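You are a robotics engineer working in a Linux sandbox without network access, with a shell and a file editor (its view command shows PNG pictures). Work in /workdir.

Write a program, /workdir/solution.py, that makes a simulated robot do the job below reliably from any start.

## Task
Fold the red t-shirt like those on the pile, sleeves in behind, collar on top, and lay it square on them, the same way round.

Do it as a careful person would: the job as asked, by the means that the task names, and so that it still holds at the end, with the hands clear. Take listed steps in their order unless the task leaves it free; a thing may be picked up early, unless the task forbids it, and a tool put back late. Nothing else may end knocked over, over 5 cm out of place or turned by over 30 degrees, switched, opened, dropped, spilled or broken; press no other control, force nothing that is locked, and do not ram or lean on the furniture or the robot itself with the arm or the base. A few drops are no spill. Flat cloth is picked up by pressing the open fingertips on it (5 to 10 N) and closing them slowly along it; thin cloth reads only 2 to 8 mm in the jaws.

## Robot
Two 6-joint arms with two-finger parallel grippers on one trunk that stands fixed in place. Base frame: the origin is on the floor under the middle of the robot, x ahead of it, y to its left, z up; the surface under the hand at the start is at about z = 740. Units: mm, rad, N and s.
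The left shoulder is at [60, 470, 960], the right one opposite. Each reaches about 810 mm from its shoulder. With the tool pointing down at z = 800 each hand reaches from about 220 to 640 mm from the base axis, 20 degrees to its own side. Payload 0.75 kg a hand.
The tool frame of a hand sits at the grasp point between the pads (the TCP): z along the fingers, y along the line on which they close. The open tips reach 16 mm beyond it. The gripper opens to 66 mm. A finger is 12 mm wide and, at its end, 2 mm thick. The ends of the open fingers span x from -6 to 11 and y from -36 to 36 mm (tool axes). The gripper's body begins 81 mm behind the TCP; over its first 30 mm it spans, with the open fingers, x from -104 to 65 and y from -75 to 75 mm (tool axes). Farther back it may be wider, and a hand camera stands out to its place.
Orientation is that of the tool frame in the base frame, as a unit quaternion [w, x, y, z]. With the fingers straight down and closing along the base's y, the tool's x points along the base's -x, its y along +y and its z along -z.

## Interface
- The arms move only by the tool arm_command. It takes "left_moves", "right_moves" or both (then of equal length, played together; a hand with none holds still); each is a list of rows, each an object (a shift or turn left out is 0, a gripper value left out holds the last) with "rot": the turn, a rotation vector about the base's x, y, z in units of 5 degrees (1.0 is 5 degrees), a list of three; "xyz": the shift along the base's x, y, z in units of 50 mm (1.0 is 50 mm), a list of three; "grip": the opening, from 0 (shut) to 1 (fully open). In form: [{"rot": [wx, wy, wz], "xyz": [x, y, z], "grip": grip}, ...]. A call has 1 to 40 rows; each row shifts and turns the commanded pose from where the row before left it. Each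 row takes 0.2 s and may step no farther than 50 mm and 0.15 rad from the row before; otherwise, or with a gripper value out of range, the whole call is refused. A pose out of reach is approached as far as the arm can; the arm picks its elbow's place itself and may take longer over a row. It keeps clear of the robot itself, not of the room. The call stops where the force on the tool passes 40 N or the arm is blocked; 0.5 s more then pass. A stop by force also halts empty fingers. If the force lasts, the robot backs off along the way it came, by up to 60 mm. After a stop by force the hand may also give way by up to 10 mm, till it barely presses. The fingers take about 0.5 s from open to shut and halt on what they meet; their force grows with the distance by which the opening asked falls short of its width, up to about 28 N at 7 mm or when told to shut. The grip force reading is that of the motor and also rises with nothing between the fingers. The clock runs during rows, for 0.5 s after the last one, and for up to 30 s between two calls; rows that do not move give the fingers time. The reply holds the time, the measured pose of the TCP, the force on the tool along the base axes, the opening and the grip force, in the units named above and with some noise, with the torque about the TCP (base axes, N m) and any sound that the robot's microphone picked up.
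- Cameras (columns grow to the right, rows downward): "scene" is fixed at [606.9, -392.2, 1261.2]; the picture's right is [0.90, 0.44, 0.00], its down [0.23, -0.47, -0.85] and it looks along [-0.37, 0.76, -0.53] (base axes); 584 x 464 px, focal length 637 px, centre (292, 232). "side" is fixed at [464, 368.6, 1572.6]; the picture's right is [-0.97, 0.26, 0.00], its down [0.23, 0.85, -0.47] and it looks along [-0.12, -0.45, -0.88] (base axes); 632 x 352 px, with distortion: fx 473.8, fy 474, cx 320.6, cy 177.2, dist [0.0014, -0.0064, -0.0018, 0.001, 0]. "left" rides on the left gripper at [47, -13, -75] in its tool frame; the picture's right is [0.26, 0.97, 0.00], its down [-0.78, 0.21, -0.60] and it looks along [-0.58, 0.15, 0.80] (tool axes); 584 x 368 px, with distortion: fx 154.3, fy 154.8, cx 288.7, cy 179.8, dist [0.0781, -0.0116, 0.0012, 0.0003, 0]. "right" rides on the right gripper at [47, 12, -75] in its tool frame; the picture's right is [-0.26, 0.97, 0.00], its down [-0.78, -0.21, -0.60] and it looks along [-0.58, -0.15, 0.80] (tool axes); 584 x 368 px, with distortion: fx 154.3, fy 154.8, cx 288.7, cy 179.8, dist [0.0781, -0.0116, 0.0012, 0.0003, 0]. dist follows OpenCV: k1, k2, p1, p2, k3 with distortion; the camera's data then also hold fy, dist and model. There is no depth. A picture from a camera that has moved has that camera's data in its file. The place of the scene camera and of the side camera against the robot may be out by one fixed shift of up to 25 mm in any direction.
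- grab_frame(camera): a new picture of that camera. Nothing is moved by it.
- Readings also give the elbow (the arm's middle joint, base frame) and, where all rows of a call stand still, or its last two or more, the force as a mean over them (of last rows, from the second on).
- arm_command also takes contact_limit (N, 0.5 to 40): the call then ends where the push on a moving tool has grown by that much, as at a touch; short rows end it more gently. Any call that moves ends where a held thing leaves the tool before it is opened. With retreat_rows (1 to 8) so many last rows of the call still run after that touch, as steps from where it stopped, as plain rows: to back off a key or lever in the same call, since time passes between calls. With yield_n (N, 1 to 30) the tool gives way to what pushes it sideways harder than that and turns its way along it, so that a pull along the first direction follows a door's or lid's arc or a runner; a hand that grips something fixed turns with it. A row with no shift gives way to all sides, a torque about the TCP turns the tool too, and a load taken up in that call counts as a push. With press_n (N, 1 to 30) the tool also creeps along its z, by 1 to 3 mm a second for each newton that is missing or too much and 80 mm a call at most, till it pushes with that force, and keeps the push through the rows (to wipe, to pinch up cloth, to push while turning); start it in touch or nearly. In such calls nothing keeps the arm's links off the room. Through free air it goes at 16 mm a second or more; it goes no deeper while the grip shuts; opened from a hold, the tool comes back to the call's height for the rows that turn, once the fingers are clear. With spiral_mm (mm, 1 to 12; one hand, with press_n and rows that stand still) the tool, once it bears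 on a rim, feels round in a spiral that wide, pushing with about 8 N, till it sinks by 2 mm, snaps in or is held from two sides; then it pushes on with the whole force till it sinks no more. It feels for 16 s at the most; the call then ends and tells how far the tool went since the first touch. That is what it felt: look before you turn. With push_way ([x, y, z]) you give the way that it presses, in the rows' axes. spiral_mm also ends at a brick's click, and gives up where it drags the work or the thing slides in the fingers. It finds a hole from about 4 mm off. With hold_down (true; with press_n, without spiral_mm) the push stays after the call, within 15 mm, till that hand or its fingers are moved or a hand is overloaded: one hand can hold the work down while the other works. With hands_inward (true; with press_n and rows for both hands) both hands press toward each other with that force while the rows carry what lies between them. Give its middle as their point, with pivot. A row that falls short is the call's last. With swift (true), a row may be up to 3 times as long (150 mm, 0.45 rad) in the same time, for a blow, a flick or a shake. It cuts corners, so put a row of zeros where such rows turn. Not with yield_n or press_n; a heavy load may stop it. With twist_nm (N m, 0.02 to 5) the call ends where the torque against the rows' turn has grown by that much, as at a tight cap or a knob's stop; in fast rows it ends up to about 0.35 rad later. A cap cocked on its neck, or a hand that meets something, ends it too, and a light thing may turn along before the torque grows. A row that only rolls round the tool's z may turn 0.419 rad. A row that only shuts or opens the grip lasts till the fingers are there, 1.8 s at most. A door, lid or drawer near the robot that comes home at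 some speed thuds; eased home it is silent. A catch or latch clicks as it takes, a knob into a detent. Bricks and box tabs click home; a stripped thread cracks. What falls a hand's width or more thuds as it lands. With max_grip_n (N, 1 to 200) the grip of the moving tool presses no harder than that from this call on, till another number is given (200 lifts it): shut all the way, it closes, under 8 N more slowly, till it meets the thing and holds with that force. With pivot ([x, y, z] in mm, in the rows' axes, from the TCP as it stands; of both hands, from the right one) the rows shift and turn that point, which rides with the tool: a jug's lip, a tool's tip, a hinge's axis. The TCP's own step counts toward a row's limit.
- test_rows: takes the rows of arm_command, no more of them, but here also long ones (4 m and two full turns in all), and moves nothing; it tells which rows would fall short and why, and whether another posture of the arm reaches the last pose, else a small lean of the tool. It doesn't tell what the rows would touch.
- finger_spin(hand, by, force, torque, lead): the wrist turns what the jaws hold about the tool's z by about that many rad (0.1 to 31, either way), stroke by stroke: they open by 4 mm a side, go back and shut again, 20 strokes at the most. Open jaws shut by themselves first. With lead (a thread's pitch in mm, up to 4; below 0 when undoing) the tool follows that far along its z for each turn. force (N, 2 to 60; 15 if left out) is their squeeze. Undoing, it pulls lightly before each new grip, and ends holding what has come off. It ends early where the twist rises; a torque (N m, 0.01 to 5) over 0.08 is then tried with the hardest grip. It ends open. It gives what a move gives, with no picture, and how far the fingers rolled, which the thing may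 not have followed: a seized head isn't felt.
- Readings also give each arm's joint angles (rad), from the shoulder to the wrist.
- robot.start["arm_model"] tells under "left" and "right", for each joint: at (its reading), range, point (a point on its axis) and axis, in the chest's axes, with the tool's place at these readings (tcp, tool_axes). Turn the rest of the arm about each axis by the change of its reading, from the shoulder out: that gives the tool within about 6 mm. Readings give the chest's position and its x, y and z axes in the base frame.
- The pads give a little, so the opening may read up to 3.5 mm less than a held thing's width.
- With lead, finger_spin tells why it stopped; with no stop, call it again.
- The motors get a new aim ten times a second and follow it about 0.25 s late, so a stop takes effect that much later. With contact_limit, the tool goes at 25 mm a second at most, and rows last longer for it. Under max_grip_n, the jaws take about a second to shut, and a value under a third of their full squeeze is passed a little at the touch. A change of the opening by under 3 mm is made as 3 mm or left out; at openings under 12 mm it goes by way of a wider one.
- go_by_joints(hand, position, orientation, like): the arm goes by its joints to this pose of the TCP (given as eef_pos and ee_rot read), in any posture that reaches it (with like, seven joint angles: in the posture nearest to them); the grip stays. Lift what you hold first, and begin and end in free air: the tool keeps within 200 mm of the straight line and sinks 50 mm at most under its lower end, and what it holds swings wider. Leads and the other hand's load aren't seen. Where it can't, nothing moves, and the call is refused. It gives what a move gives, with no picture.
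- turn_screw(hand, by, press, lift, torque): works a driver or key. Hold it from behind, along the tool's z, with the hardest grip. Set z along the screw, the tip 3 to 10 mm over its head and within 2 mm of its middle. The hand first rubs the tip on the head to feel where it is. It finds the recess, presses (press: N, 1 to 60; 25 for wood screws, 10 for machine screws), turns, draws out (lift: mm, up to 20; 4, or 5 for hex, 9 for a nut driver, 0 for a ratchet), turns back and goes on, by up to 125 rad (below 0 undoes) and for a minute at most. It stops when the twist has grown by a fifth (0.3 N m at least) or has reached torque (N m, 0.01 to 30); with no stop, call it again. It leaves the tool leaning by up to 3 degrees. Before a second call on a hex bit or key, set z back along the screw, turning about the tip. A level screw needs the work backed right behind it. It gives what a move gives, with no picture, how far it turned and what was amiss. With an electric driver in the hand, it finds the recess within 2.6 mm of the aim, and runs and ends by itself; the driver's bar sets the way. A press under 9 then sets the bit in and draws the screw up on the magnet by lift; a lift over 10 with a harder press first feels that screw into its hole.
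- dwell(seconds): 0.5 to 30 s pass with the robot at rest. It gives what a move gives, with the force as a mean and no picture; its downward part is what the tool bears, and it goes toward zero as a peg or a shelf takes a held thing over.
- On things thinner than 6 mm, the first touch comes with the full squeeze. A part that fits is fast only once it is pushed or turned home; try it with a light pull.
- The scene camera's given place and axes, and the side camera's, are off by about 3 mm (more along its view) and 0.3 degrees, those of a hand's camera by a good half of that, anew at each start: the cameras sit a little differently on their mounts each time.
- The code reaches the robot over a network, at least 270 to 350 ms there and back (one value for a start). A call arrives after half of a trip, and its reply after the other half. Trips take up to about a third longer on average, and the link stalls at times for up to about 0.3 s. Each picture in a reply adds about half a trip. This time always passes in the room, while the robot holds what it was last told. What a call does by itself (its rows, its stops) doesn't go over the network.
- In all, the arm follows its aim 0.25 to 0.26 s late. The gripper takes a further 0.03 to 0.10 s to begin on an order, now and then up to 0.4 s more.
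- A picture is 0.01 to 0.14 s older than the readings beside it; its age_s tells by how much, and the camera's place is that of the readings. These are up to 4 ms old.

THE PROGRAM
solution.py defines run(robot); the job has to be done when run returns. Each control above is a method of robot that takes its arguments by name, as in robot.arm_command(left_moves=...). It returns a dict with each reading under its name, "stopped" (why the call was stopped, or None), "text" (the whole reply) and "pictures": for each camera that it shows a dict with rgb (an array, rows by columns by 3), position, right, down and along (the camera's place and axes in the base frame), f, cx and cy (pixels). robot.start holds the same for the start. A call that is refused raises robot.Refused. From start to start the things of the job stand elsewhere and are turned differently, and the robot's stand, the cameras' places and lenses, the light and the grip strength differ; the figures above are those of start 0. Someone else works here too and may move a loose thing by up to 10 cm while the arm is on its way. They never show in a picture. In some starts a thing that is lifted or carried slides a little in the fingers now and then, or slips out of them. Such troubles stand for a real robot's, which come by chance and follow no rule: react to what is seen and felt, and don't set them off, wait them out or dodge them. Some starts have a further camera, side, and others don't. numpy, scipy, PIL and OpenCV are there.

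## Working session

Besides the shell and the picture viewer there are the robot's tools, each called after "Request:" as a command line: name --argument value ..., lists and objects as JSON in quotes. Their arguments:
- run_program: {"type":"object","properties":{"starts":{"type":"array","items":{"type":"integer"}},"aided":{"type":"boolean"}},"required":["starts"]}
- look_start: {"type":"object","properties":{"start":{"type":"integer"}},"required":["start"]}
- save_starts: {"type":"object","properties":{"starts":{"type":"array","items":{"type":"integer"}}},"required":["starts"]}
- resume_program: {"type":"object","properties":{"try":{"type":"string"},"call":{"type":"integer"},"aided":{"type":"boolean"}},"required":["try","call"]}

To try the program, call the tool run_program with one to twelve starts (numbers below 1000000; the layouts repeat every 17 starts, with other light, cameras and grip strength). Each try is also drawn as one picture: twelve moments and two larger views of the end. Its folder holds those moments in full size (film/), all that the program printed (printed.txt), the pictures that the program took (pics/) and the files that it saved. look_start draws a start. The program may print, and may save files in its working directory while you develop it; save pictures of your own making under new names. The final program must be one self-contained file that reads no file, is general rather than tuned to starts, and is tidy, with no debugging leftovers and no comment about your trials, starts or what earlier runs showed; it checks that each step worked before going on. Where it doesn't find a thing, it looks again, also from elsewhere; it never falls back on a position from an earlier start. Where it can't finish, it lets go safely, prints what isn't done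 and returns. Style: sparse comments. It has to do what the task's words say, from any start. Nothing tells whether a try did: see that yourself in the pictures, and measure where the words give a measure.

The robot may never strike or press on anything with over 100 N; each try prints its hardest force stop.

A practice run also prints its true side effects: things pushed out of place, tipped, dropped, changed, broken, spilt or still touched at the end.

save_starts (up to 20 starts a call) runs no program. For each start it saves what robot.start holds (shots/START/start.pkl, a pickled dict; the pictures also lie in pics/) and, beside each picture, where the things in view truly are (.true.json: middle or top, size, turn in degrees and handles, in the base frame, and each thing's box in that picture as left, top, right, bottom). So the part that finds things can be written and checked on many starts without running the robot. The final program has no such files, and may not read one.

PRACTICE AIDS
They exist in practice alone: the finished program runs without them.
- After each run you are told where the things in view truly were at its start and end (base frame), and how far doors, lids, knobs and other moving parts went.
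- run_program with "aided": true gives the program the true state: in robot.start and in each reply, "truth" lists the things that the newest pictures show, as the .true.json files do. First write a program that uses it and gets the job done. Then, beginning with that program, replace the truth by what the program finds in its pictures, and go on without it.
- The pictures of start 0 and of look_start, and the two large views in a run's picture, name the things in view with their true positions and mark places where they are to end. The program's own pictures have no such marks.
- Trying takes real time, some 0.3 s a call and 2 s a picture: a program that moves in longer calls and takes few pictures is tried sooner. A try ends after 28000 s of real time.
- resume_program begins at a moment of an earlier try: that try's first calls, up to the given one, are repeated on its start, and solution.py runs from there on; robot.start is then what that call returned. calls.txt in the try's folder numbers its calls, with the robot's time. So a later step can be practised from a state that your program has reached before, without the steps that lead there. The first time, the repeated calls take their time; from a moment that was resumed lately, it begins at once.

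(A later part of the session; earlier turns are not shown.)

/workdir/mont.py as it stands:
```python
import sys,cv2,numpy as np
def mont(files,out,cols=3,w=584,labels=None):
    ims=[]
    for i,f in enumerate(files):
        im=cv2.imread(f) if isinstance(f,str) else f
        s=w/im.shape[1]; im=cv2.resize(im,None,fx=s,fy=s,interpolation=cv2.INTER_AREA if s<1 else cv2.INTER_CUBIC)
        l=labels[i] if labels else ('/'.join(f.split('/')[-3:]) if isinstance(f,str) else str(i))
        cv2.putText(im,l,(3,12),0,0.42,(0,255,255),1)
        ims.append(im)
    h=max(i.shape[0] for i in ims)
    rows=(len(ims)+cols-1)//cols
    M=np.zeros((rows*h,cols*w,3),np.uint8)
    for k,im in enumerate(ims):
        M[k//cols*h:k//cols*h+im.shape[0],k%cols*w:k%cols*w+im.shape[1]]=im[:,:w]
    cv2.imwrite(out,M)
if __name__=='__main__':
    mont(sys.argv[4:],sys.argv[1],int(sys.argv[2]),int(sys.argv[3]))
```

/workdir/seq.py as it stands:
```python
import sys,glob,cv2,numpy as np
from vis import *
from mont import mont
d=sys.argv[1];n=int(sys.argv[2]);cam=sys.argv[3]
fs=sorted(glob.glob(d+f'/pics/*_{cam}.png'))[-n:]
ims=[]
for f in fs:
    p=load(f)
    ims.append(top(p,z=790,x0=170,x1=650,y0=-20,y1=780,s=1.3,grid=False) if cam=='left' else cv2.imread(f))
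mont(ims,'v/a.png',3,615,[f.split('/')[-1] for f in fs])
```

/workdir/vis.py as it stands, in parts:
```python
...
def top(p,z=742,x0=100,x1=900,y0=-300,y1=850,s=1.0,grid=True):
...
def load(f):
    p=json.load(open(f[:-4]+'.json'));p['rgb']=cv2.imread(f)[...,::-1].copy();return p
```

View /workdir/v/b.png

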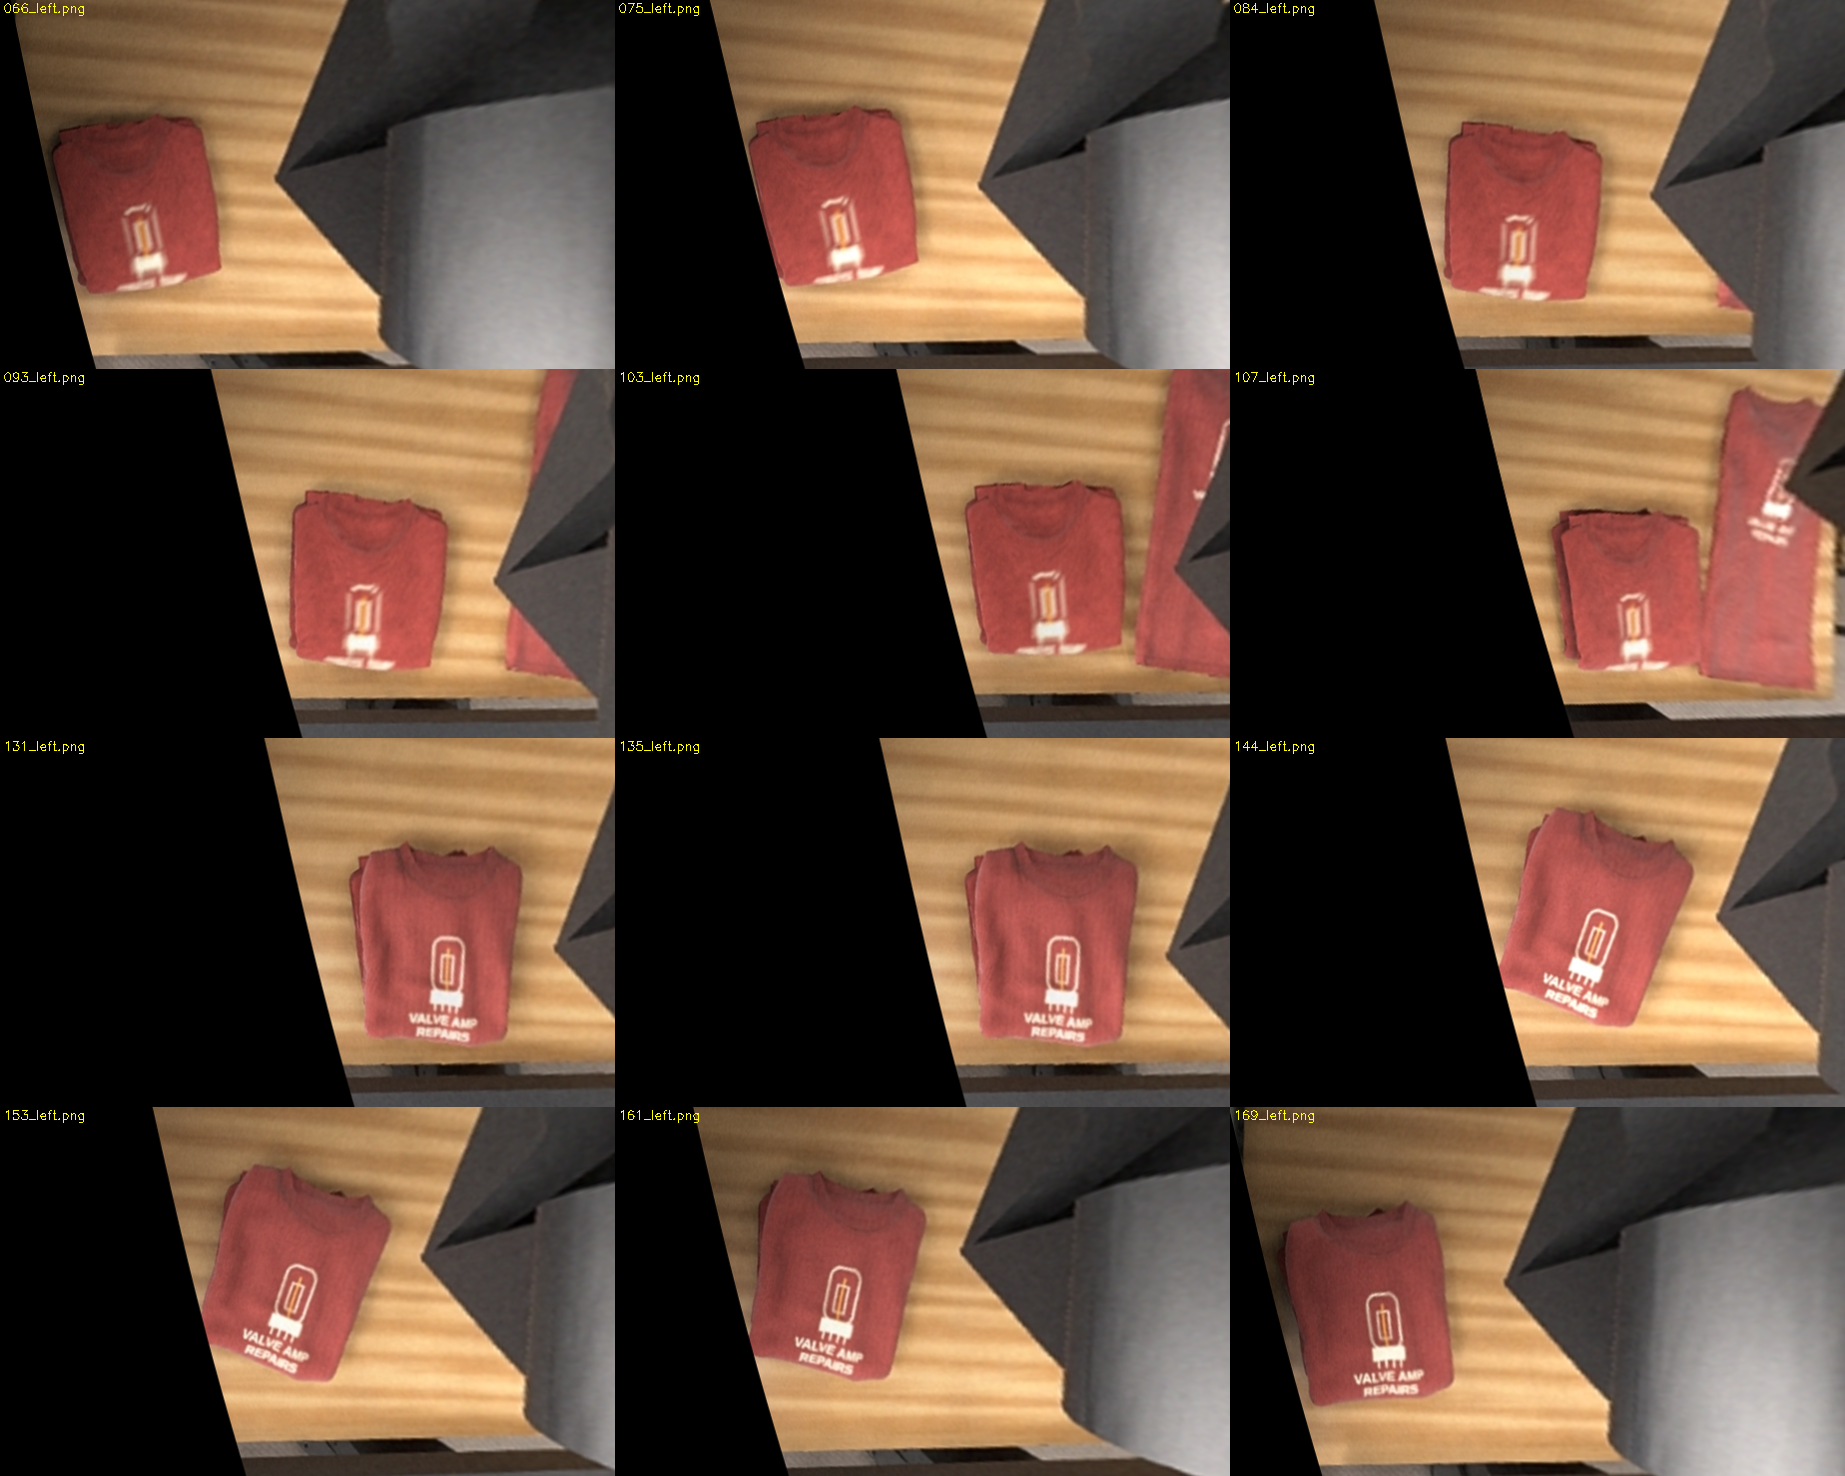

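View /workdir/v/a.png

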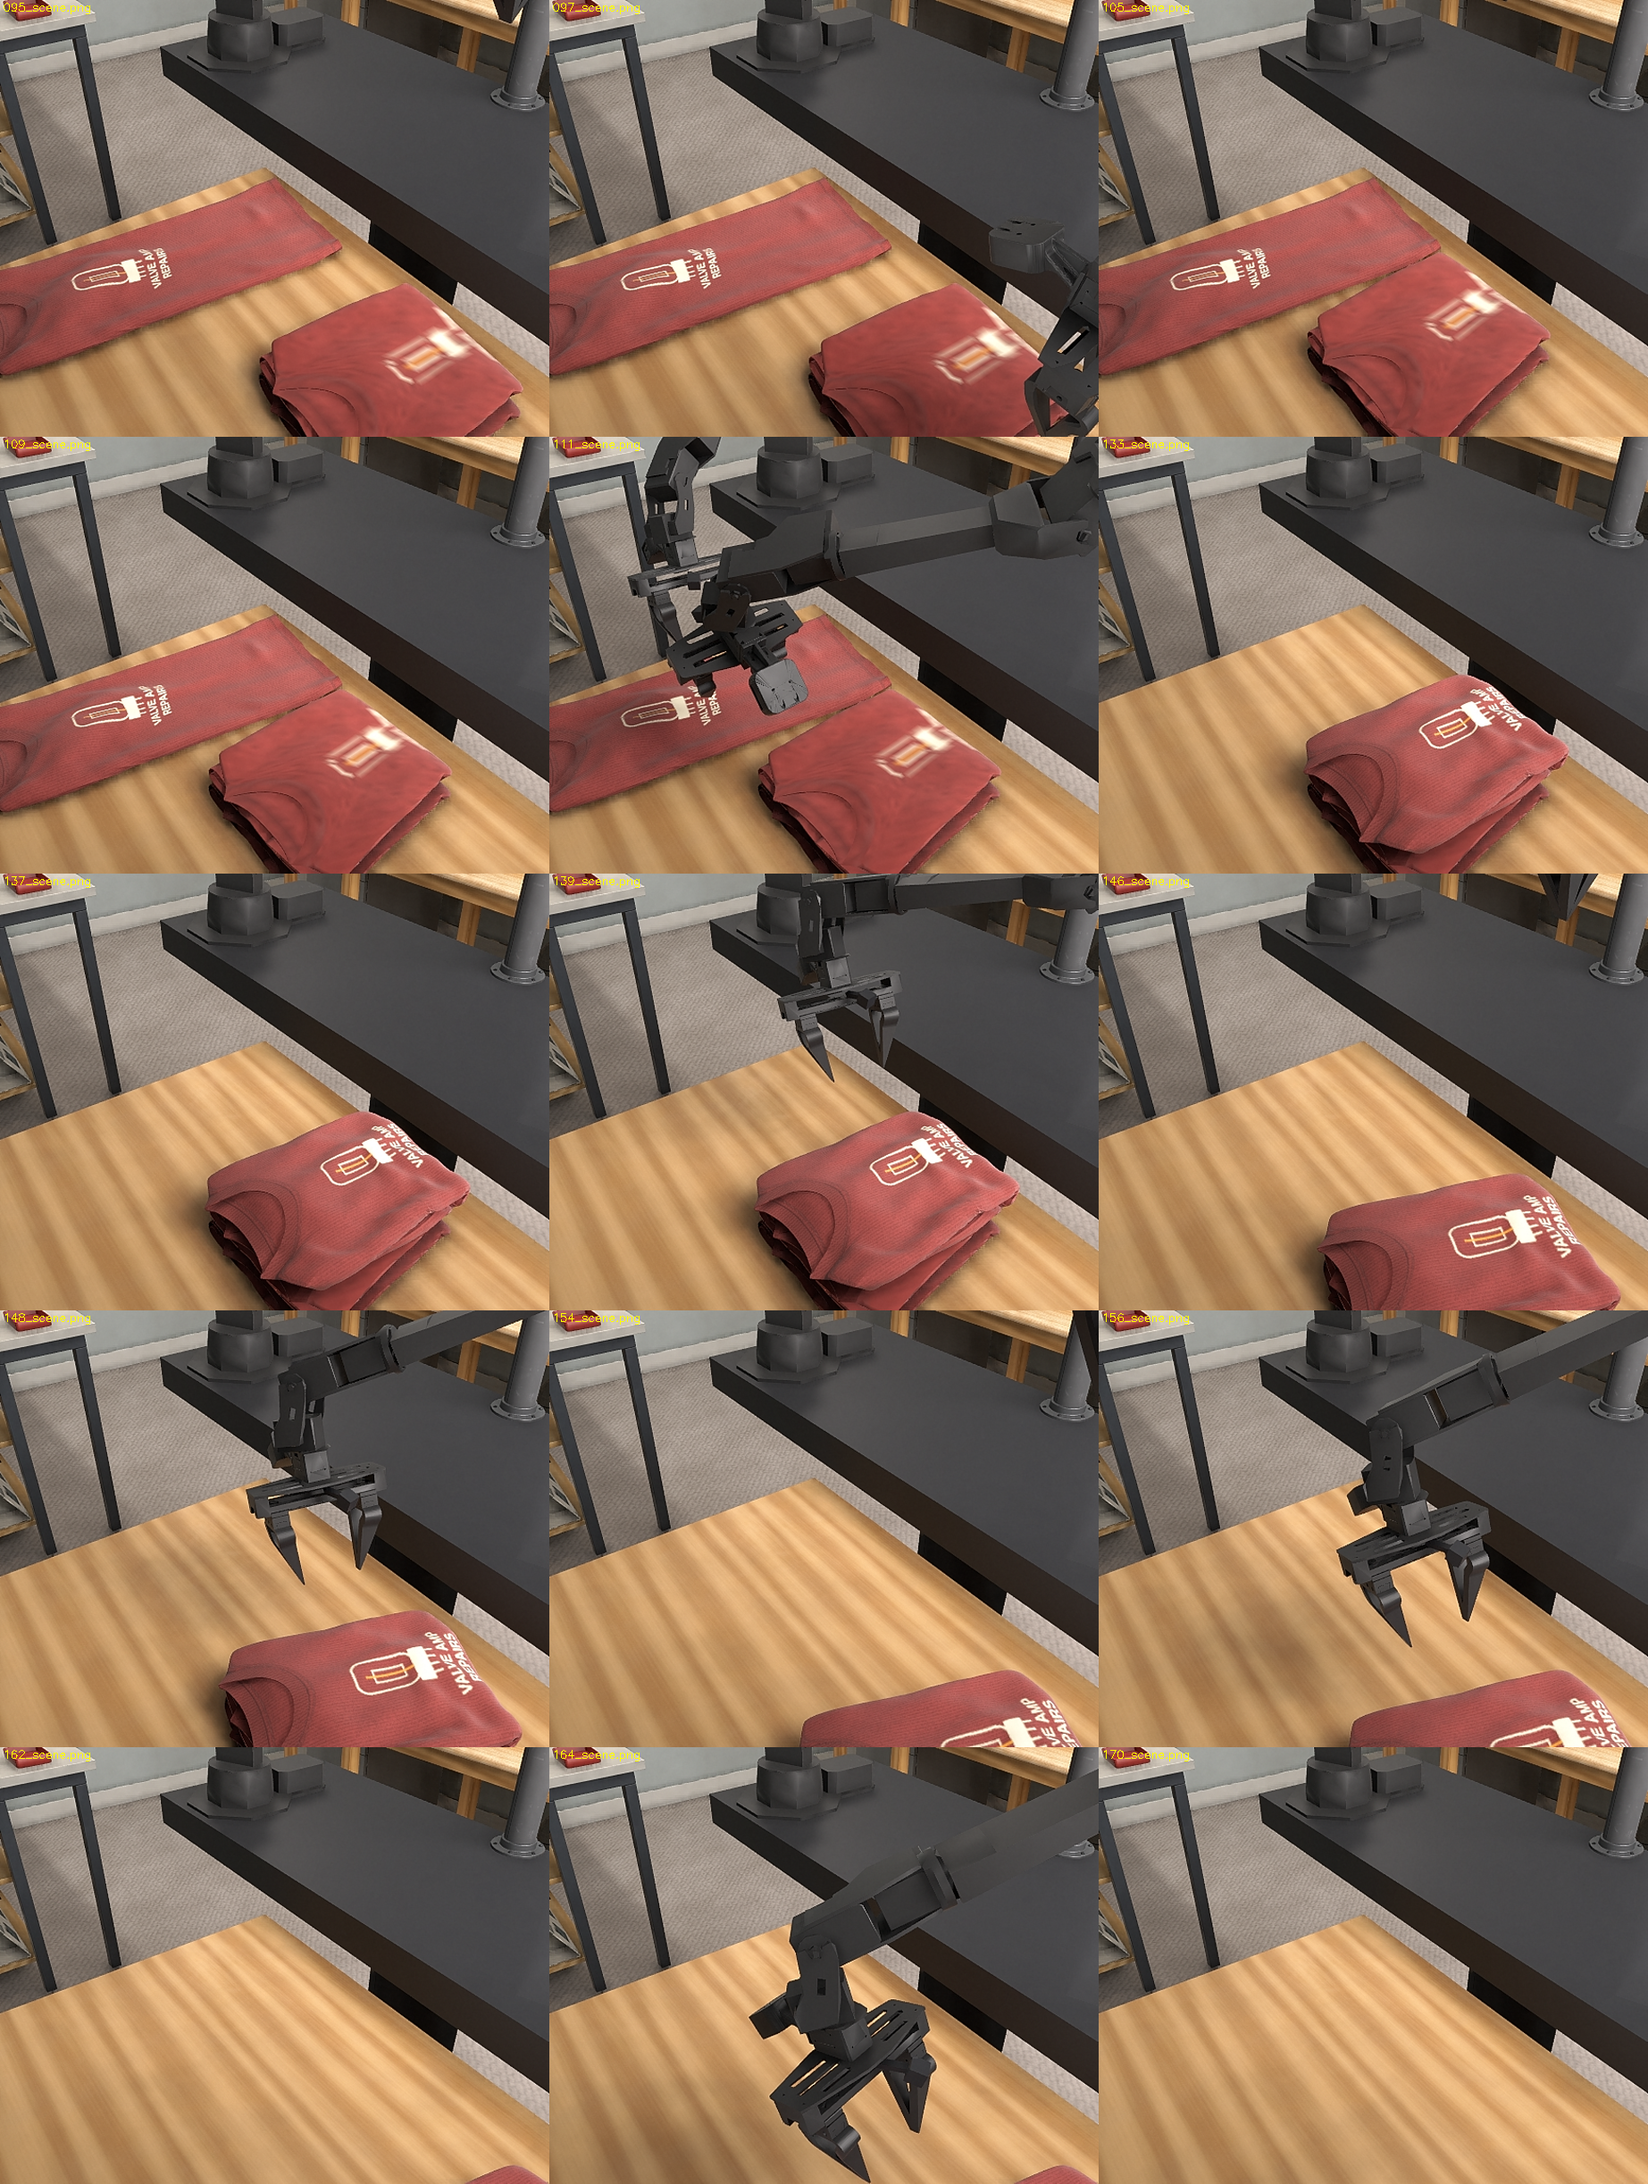

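Request:
run_program --starts '[148,149,150,151,152,154,157,158,170,174,177,187]'

```text
start 148: the program ran to its end; ended at 358 s after 176 calls; force stops 0; side effects: none; picture: runs/031_start148/film.png
truly, at the start (base frame, mm): red t-shirt middle [514.0, 132.0, 742.0], its own corners (two of the hem, then the upper outer ends) [[226.0, 266.0, 742.0], [290.0, -93.0, 743.0], [687.0, -116.0, 743.0], [591.0, 424.0, 743.0]], the middle of its top edge [734.0, 171.0, 742.0], 100% lying open; folded red t-shirt middle [533.0, 557.0, 771.0], turned -81.0 degrees; folded red t-shirt middle [545.0, 569.0, 750.0], turned -84.0 degrees
truly, at the end (base frame, mm): red t-shirt middle [545.0, 565.0, 795.0], its own corners (two of the hem, then the upper outer ends) [[658.0, 611.0, 788.0], [663.0, 564.0, 791.0], [581.0, 616.0, 795.0], [593.0, 577.0, 795.0]], the middle of its top edge [659.0, 598.0, 789.0], 27% lying open; folded red t-shirt middle [538.0, 568.0, 771.0], turned -79.0 degrees; folded red t-shirt middle [540.0, 571.0, 750.0], turned -79.0 degrees

start 149: the program ran to its end; ended at 337 s after 168 calls; force stops 0; side effects: none; picture: runs/031_start149/film.png
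truly, at the start (base frame, mm): red t-shirt middle [514.0, 132.0, 742.0], its own corners (two of the hem, then the upper outer ends) [[226.0, 266.0, 742.0], [290.0, -93.0, 743.0], [687.0, -117.0, 743.0], [591.0, 424.0, 743.0]], the middle of its top edge [735.0, 170.0, 742.0], 100% lying open; folded red t-shirt middle [487.0, 547.0, 771.0], turned -73.0 degrees; folded red t-shirt middle [497.0, 560.0, 750.0], turned -76.0 degrees
truly, at the end (base frame, mm): red t-shirt middle [479.0, 553.0, 796.0], its own corners (two of the hem, then the upper outer ends) [[562.0, 618.0, 793.0], [561.0, 557.0, 793.0], [563.0, 584.0, 797.0], [535.0, 574.0, 790.0]], the middle of its top edge [608.0, 586.0, 791.0], 30% lying open; folded red t-shirt middle [482.0, 550.0, 771.0], turned -81.0 degrees

start 150: the program ran to its end; ended at 318 s after 160 calls; force stops 0; side effects: none; picture: runs/031_start150/film.png
truly, at the start (base frame, mm): red t-shirt middle [514.0, 132.0, 742.0], its own corners (two of the hem, then the upper outer ends) [[226.0, 266.0, 742.0], [290.0, -93.0, 743.0], [687.0, -116.0, 743.0], [591.0, 424.0, 743.0]], the middle of its top edge [734.0, 171.0, 742.0], 100% lying open; folded red t-shirt middle [491.0, 593.0, 771.0], turned -88.0 degrees
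truly, at the end (base frame, mm): red t-shirt middle [491.0, 597.0, 795.0], its own corners (two of the hem, then the upper outer ends) [[582.0, 639.0, 801.0], [606.0, 568.0, 790.0], [556.0, 612.0, 815.0], [548.0, 609.0, 802.0]], the middle of its top edge [619.0, 591.0, 795.0], 28% lying open; folded red t-shirt middle [493.0, 592.0, 771.0], turned -93.0 degrees; folded red t-shirt middle [492.0, 590.0, 750.0], turned -94.0 degrees

start 151: the program ran to its end; ended at 302 s after 153 calls; force stops 0; side effects: none; picture: runs/031_start151/film.png
truly, at the start (base frame, mm): red t-shirt middle [514.0, 132.0, 742.0], its own corners (two of the hem, then the upper outer ends) [[226.0, 266.0, 742.0], [290.0, -93.0, 743.0], [687.0, -116.0, 743.0], [591.0, 424.0, 743.0]], the middle of its top edge [734.0, 171.0, 742.0], 100% lying open; folded red t-shirt middle [448.0, 546.0, 771.0], turned -80.0 degrees; folded red t-shirt middle [459.0, 558.0, 750.0], turned -83.0 degrees
truly, at the end (base frame, mm): red t-shirt middle [449.0, 561.0, 794.0], its own corners (two of the hem, then the upper outer ends) [[555.0, 582.0, 792.0], [544.0, 533.0, 791.0], [509.0, 599.0, 795.0], [497.0, 562.0, 789.0]], the middle of its top edge [574.0, 561.0, 781.0], 28% lying open; folded red t-shirt middle [456.0, 550.0, 771.0], turned -93.0 degrees; folded red t-shirt middle [462.0, 548.0, 750.0], turned -92.0 degrees

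start 152: the program ran to its end; ended at 390 s after 198 calls; force stops 0; side effects: none; picture: runs/031_start152/film.png
truly, at the start (base frame, mm): red t-shirt middle [514.0, 132.0, 742.0], its own corners (two of the hem, then the upper outer ends) [[226.0, 266.0, 742.0], [290.0, -93.0, 743.0], [687.0, -117.0, 743.0], [591.0, 424.0, 743.0]], the middle of its top edge [735.0, 170.0, 742.0], 100% lying open
truly, at the end (base frame, mm): red t-shirt middle [495.0, 561.0, 795.0], its own corners (two of the hem, then the upper outer ends) [[600.0, 586.0, 792.0], [589.0, 537.0, 793.0], [563.0, 577.0, 797.0], [547.0, 564.0, 795.0]], the middle of its top edge [621.0, 556.0, 783.0], 28% lying open; folded red t-shirt middle [500.0, 564.0, 771.0], turned -93.0 degrees; folded red t-shirt middle [500.0, 558.0, 750.0], turned -94.0 degrees

start 154: the program ran to its end; ended at 314 s after 148 calls; force stops 0; side effects: none; picture: runs/031_start154/film.png
truly, at the start (base frame, mm): red t-shirt middle [514.0, 132.0, 742.0], its own corners (two of the hem, then the upper outer ends) [[226.0, 266.0, 742.0], [290.0, -93.0, 743.0], [687.0, -117.0, 743.0], [591.0, 424.0, 743.0]], the middle of its top edge [735.0, 170.0, 742.0], 100% lying open; folded red t-shirt middle [402.0, 564.0, 771.0], turned -78.0 degrees; folded red t-shirt middle [413.0, 577.0, 750.0], turned -81.0 degrees
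truly, at the end (base frame, mm): red t-shirt middle [413.0, 570.0, 796.0], its own corners (two of the hem, then the upper outer ends) [[514.0, 603.0, 796.0], [519.0, 558.0, 791.0], [470.0, 621.0, 806.0], [465.0, 570.0, 800.0]], the middle of its top edge [535.0, 588.0, 781.0], 28% lying open; folded red t-shirt middle [415.0, 569.0, 771.0], turned -82.0 degrees; folded red t-shirt middle [429.0, 577.0, 750.0], turned -81.0 degrees

start 157: the program ran to its end; ended at 307 s after 152 calls; force stops 0; side effects: none; picture: runs/031_start157/film.png
truly, at the start (base frame, mm): red t-shirt middle [514.0, 132.0, 742.0], its own corners (two of the hem, then the upper outer ends) [[226.0, 266.0, 742.0], [290.0, -93.0, 743.0], [687.0, -117.0, 743.0], [591.0, 424.0, 743.0]], the middle of its top edge [735.0, 170.0, 742.0], 100% lying open; folded red t-shirt middle [417.0, 566.0, 771.0], turned -93.0 degrees; folded red t-shirt middle [426.0, 566.0, 750.0], turned -96.0 degrees
truly, at the end (base frame, mm): red t-shirt middle [413.0, 577.0, 795.0], its own corners (two of the hem, then the upper outer ends) [[535.0, 598.0, 785.0], [505.0, 540.0, 790.0], [485.0, 581.0, 800.0], [450.0, 558.0, 798.0]], the middle of its top edge [538.0, 580.0, 784.0], 28% lying open; folded red t-shirt middle [416.0, 571.0, 771.0], turned -97.0 degrees; folded red t-shirt middle [421.0, 560.0, 750.0], turned -96.0 degrees

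start 158: the program ran to its end; ended at 372 s after 184 calls; force stops 0; side effects: none; picture: runs/031_start158/film.png
truly, at the start (base frame, mm): red t-shirt middle [514.0, 132.0, 742.0], its own corners (two of the hem, then the upper outer ends) [[226.0, 266.0, 742.0], [290.0, -93.0, 743.0], [687.0, -117.0, 743.0], [591.0, 424.0, 743.0]], the middle of its top edge [735.0, 170.0, 742.0], 100% lying open; folded red t-shirt middle [503.0, 555.0, 771.0], turned -70.0 degrees; folded red t-shirt middle [511.0, 567.0, 750.0], turned -72.0 degrees
truly, at the end (base frame, mm): red t-shirt middle [484.0, 550.0, 796.0], its own corners (two of the hem, then the upper outer ends) [[576.0, 614.0, 789.0], [562.0, 569.0, 787.0], [527.0, 605.0, 801.0], [535.0, 565.0, 807.0]], the middle of its top edge [603.0, 586.0, 777.0], 27% lying open; folded red t-shirt middle [485.0, 553.0, 771.0], turned -74.0 degrees; folded red t-shirt middle [498.0, 560.0, 750.0], turned -73.0 degrees

start 170: the program ran to its end; ended at 350 s after 176 calls; force stops 0; side effects: none; picture: runs/031_start170/film.png
truly, at the start (base frame, mm): red t-shirt middle [514.0, 132.0, 742.0], its own corners (two of the hem, then the upper outer ends) [[226.0, 266.0, 742.0], [290.0, -93.0, 743.0], [687.0, -117.0, 743.0], [591.0, 424.0, 743.0]], the middle of its top edge [735.0, 170.0, 742.0], 100% lying open; folded red t-shirt middle [463.0, 547.0, 771.0], turned -72.0 degrees; folded red t-shirt middle [473.0, 560.0, 750.0], turned -74.0 degrees
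truly, at the end (base frame, mm): red t-shirt middle [468.0, 547.0, 795.0], its own corners (two of the hem, then the upper outer ends) [[554.0, 621.0, 791.0], [579.0, 532.0, 785.0], [547.0, 585.0, 794.0], [519.0, 566.0, 786.0]], the middle of its top edge [597.0, 576.0, 793.0], 29% lying open; folded red t-shirt middle [476.0, 544.0, 771.0], turned -80.0 degrees; folded red t-shirt middle [484.0, 550.0, 750.0], turned -80.0 degrees

start 174: the program ran to its end; ended at 302 s after 153 calls; force stops 0; side effects: none; picture: runs/031_start174/film.png
truly, at the start (base frame, mm): red t-shirt middle [514.0, 132.0, 742.0], its own corners (two of the hem, then the upper outer ends) [[226.0, 266.0, 742.0], [290.0, -93.0, 743.0], [687.0, -117.0, 743.0], [591.0, 424.0, 743.0]], the middle of its top edge [735.0, 170.0, 742.0], 100% lying open; folded red t-shirt middle [417.0, 566.0, 771.0], turned -93.0 degrees; folded red t-shirt middle [426.0, 566.0, 750.0], turned -96.0 degrees
truly, at the end (base frame, mm): red t-shirt middle [418.0, 578.0, 796.0], its own corners (two of the hem, then the upper outer ends) [[546.0, 660.0, 796.0], [499.0, 525.0, 796.0], [495.0, 563.0, 797.0], [485.0, 584.0, 786.0]], the middle of its top edge [544.0, 572.0, 779.0], 28% lying open; folded red t-shirt middle [421.0, 572.0, 771.0], turned -98.0 degrees; folded red t-shirt middle [430.0, 566.0, 750.0], turned -98.0 degrees

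start 177: the program ran to its end; ended at 301 s after 152 calls; force stops 0; side effects: none; picture: runs/031_start177/film.png
truly, at the start (base frame, mm): red t-shirt middle [514.0, 132.0, 742.0], its own corners (two of the hem, then the upper outer ends) [[226.0, 266.0, 742.0], [290.0, -93.0, 743.0], [687.0, -117.0, 743.0], [591.0, 424.0, 743.0]], the middle of its top edge [735.0, 170.0, 742.0], 100% lying open; folded red t-shirt middle [450.0, 574.0, 771.0], turned -92.0 degrees
truly, at the end (base frame, mm): red t-shirt middle [471.0, 573.0, 795.0], its own corners (two of the hem, then the upper outer ends) [[582.0, 609.0, 786.0], [561.0, 557.0, 793.0], [536.0, 599.0, 803.0], [526.0, 594.0, 797.0]], the middle of its top edge [590.0, 566.0, 775.0], 28% lying open; folded red t-shirt middle [465.0, 568.0, 771.0], turned -95.0 degrees; folded red t-shirt middle [472.0, 566.0, 750.0], turned -95.0 degrees

start 187: the program ran to its end; ended at 333 s after 177 calls; force stops 0; side effects: none; picture: runs/031_start187/film.png
truly, at the start (base frame, mm): red t-shirt middle [514.0, 132.0, 742.0], its own corners (two of the hem, then the upper outer ends) [[226.0, 266.0, 742.0], [290.0, -93.0, 743.0], [687.0, -117.0, 743.0], [591.0, 424.0, 743.0]], the middle of its top edge [735.0, 170.0, 742.0], 100% lying open; folded red t-shirt middle [463.0, 547.0, 771.0], turned -72.0 degrees; folded red t-shirt middle [473.0, 560.0, 750.0], turned -74.0 degrees
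truly, at the end (base frame, mm): red t-shirt middle [466.0, 554.0, 795.0], its own corners (two of the hem, then the upper outer ends) [[556.0, 604.0, 792.0], [558.0, 553.0, 795.0], [528.0, 566.0, 809.0], [537.0, 567.0, 796.0]], the middle of its top edge [592.0, 553.0, 781.0], 28% lying open; folded red t-shirt middle [471.0, 544.0, 771.0], turned -82.0 degrees; folded red t-shirt middle [480.0, 551.0, 750.0], turned -82.0 degrees
```

```bash
cd /workdir; cat runs/031_start*/printed.txt; cat > truth_031.txt <<'E'
148 538 568 -79 545 565
149 482 550 -81 479 553
150 493 592 -93 491 597
151 456 550 -93 449 561
152 500 564 -93 495 561
154 415 569 -82 413 570
157 416 571 -97 413 577
158 485 553 -74 484 550
170 476 544 -80 468 547
174 421 572 -98 418 578
177 465 568 -95 471 573
187 471 544 -82 466 554
E
python3 meas.py 031
```

```text
148 true middle off [ 6. -4.] | width [195, 199, 204, 204, 199] length [234, 211, 231] | sides [(86, -109), (91, -108), (94, -110), (98, -106), (97, -102)] ends [(-110, 124), (-91, 120), (-111, 120)]
149 true middle off [-2.  3.] | width [197, 200, 209, 218, 210] length [233, 243, 241] | sides [(101, -96), (100, -100), (110, -99), (117, -101), (113, -97)] ends [(-118, 115), (-127, 116), (-130, 111)]
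150 true middle off [-2.  5.] | width [194, 200, 207, 219, 204] length [229, 212, 233] | sides [(101, -93), (105, -95), (110, -97), (121, -98), (104, -100)] ends [(-109, 120), (-93, 119), (-123, 110)]
151 true middle off [-8. 11.] | width [196, 199, 209, 214, 201] length [229, 213, 237] | sides [(99, -97), (101, -98), (109, -100), (114, -100), (104, -97)] ends [(-117, 112), (-104, 109), (-126, 111)]
152 true middle off [-5. -3.] | width [196, 196, 203, 203, 211] length [232, 194, 235] | sides [(96, -100), (93, -103), (97, -106), (99, -104), (103, -108)] ends [(-110, 122), (-80, 114), (-116, 119)]
154 true middle off [-2.  1.] | width [192, 193, 201, 206, 210] length [237, 211, 230] | sides [(90, -102), (90, -103), (96, -105), (102, -104), (106, -104)] ends [(-115, 122), (-94, 117), (-118, 112)]
157 true middle off [-4.  6.] | width [189, 200, 210, 214, 217] length [226, 216, 235] | sides [(103, -86), (111, -89), (120, -90), (125, -89), (126, -91)] ends [(-109, 117), (-101, 115), (-115, 120)]
158 true middle off [-2. -3.] | width [193, 200, 202, 206, 199] length [227, 232, 230] | sides [(85, -108), (91, -109), (95, -107), (98, -108), (96, -103)] ends [(-111, 116), (-120, 112), (-115, 115)]
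170 true middle off [-7.  4.] | width [190, 196, 202, 210, 212] length [239, 246, 232] | sides [(92, -98), (92, -104), (98, -104), (102, -108), (103, -109)] ends [(-121, 118), (-128, 118), (-124, 108)]
174 true middle off [-4.  6.] | width [181, 193, 202, 222, 216] length [239, 231, 237] | sides [(97, -84), (105, -88), (111, -91), (129, -93), (125, -91)] ends [(-116, 123), (-113, 118), (-117, 120)]
177 true middle off [6. 6.] | width [192, 198, 200, 208, 209] length [238, 229, 231] | sides [(97, -95), (101, -97), (100, -100), (105, -103), (104, -105)] ends [(-100, 138), (-107, 122), (-103, 128)]
187 true middle off [-4. 11.] | width [182, 189, 201, 214, 219] length [239, 194, 233] | sides [(89, -93), (92, -97), (100, -101), (113, -101), (116, -103)] ends [(-115, 124), (-76, 118), (-112, 121)]
```

View /workdir/v/a.png

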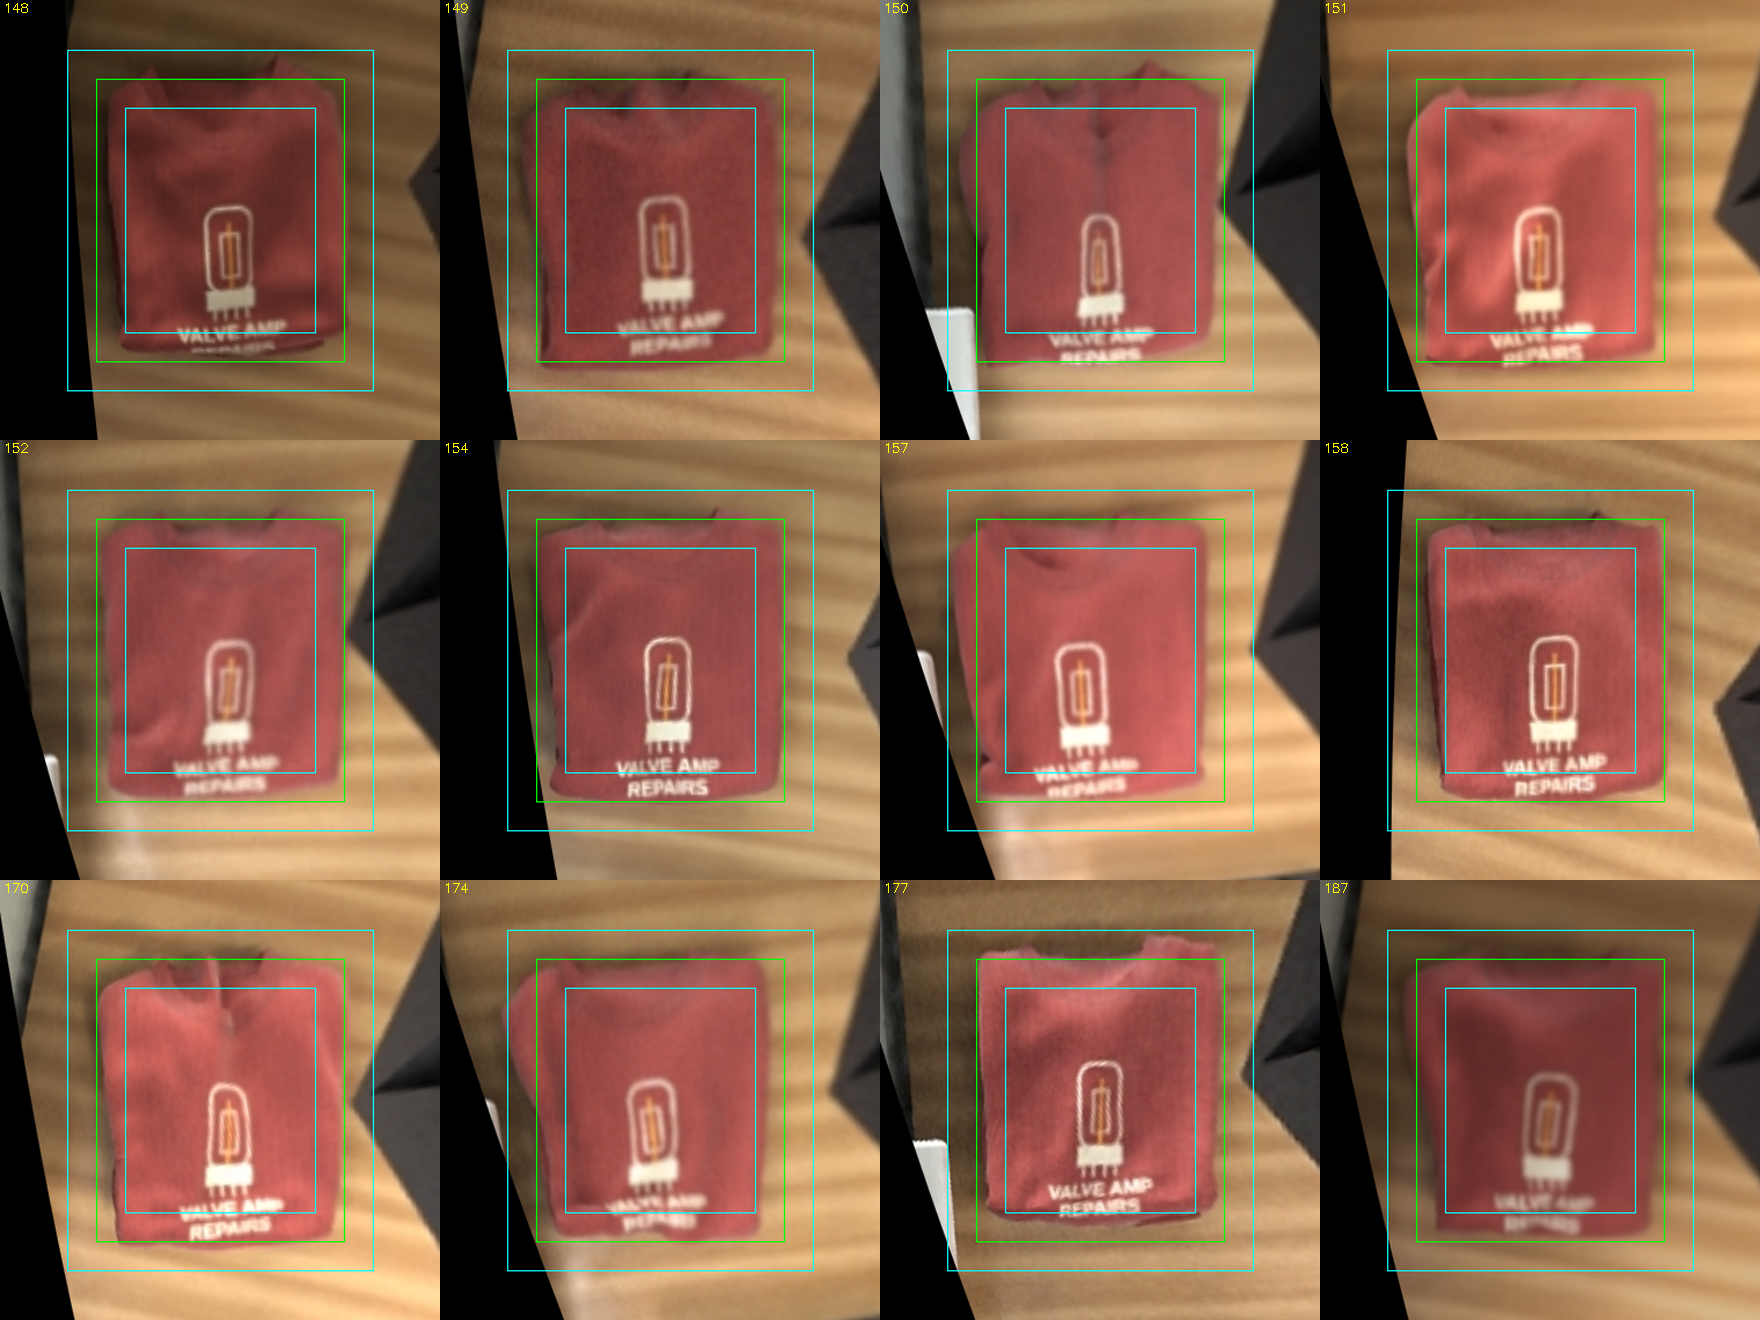

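```bash
cd /workdir && cat > seq2.py <<'E'
import sys,glob,cv2,numpy as np
from vis import *
from mont import mont
ims=[];labs=[]
for d in sys.argv[2:]:
    cam=sys.argv[1]
    fs=[f for f in sorted(glob.glob(d+f'/pics/*_{cam}.png'))]
    for f in fs:
        p=load(f)
        ims.append(top(p,z=750,x0=150,x1=760,y0=-260,y1=500,s=1.6,grid=False) if cam!='scene' else cv2.imread(f));labs.append(f.split('start')[1])
mont(ims,'v/a.png',4,475,labs)
E
python3 seq2.py right runs/031_start174 runs/031_start170; cp v/a.png v/b.png; python3 seq.py runs/031_start174 15 scene
```

```text
(no output)
```

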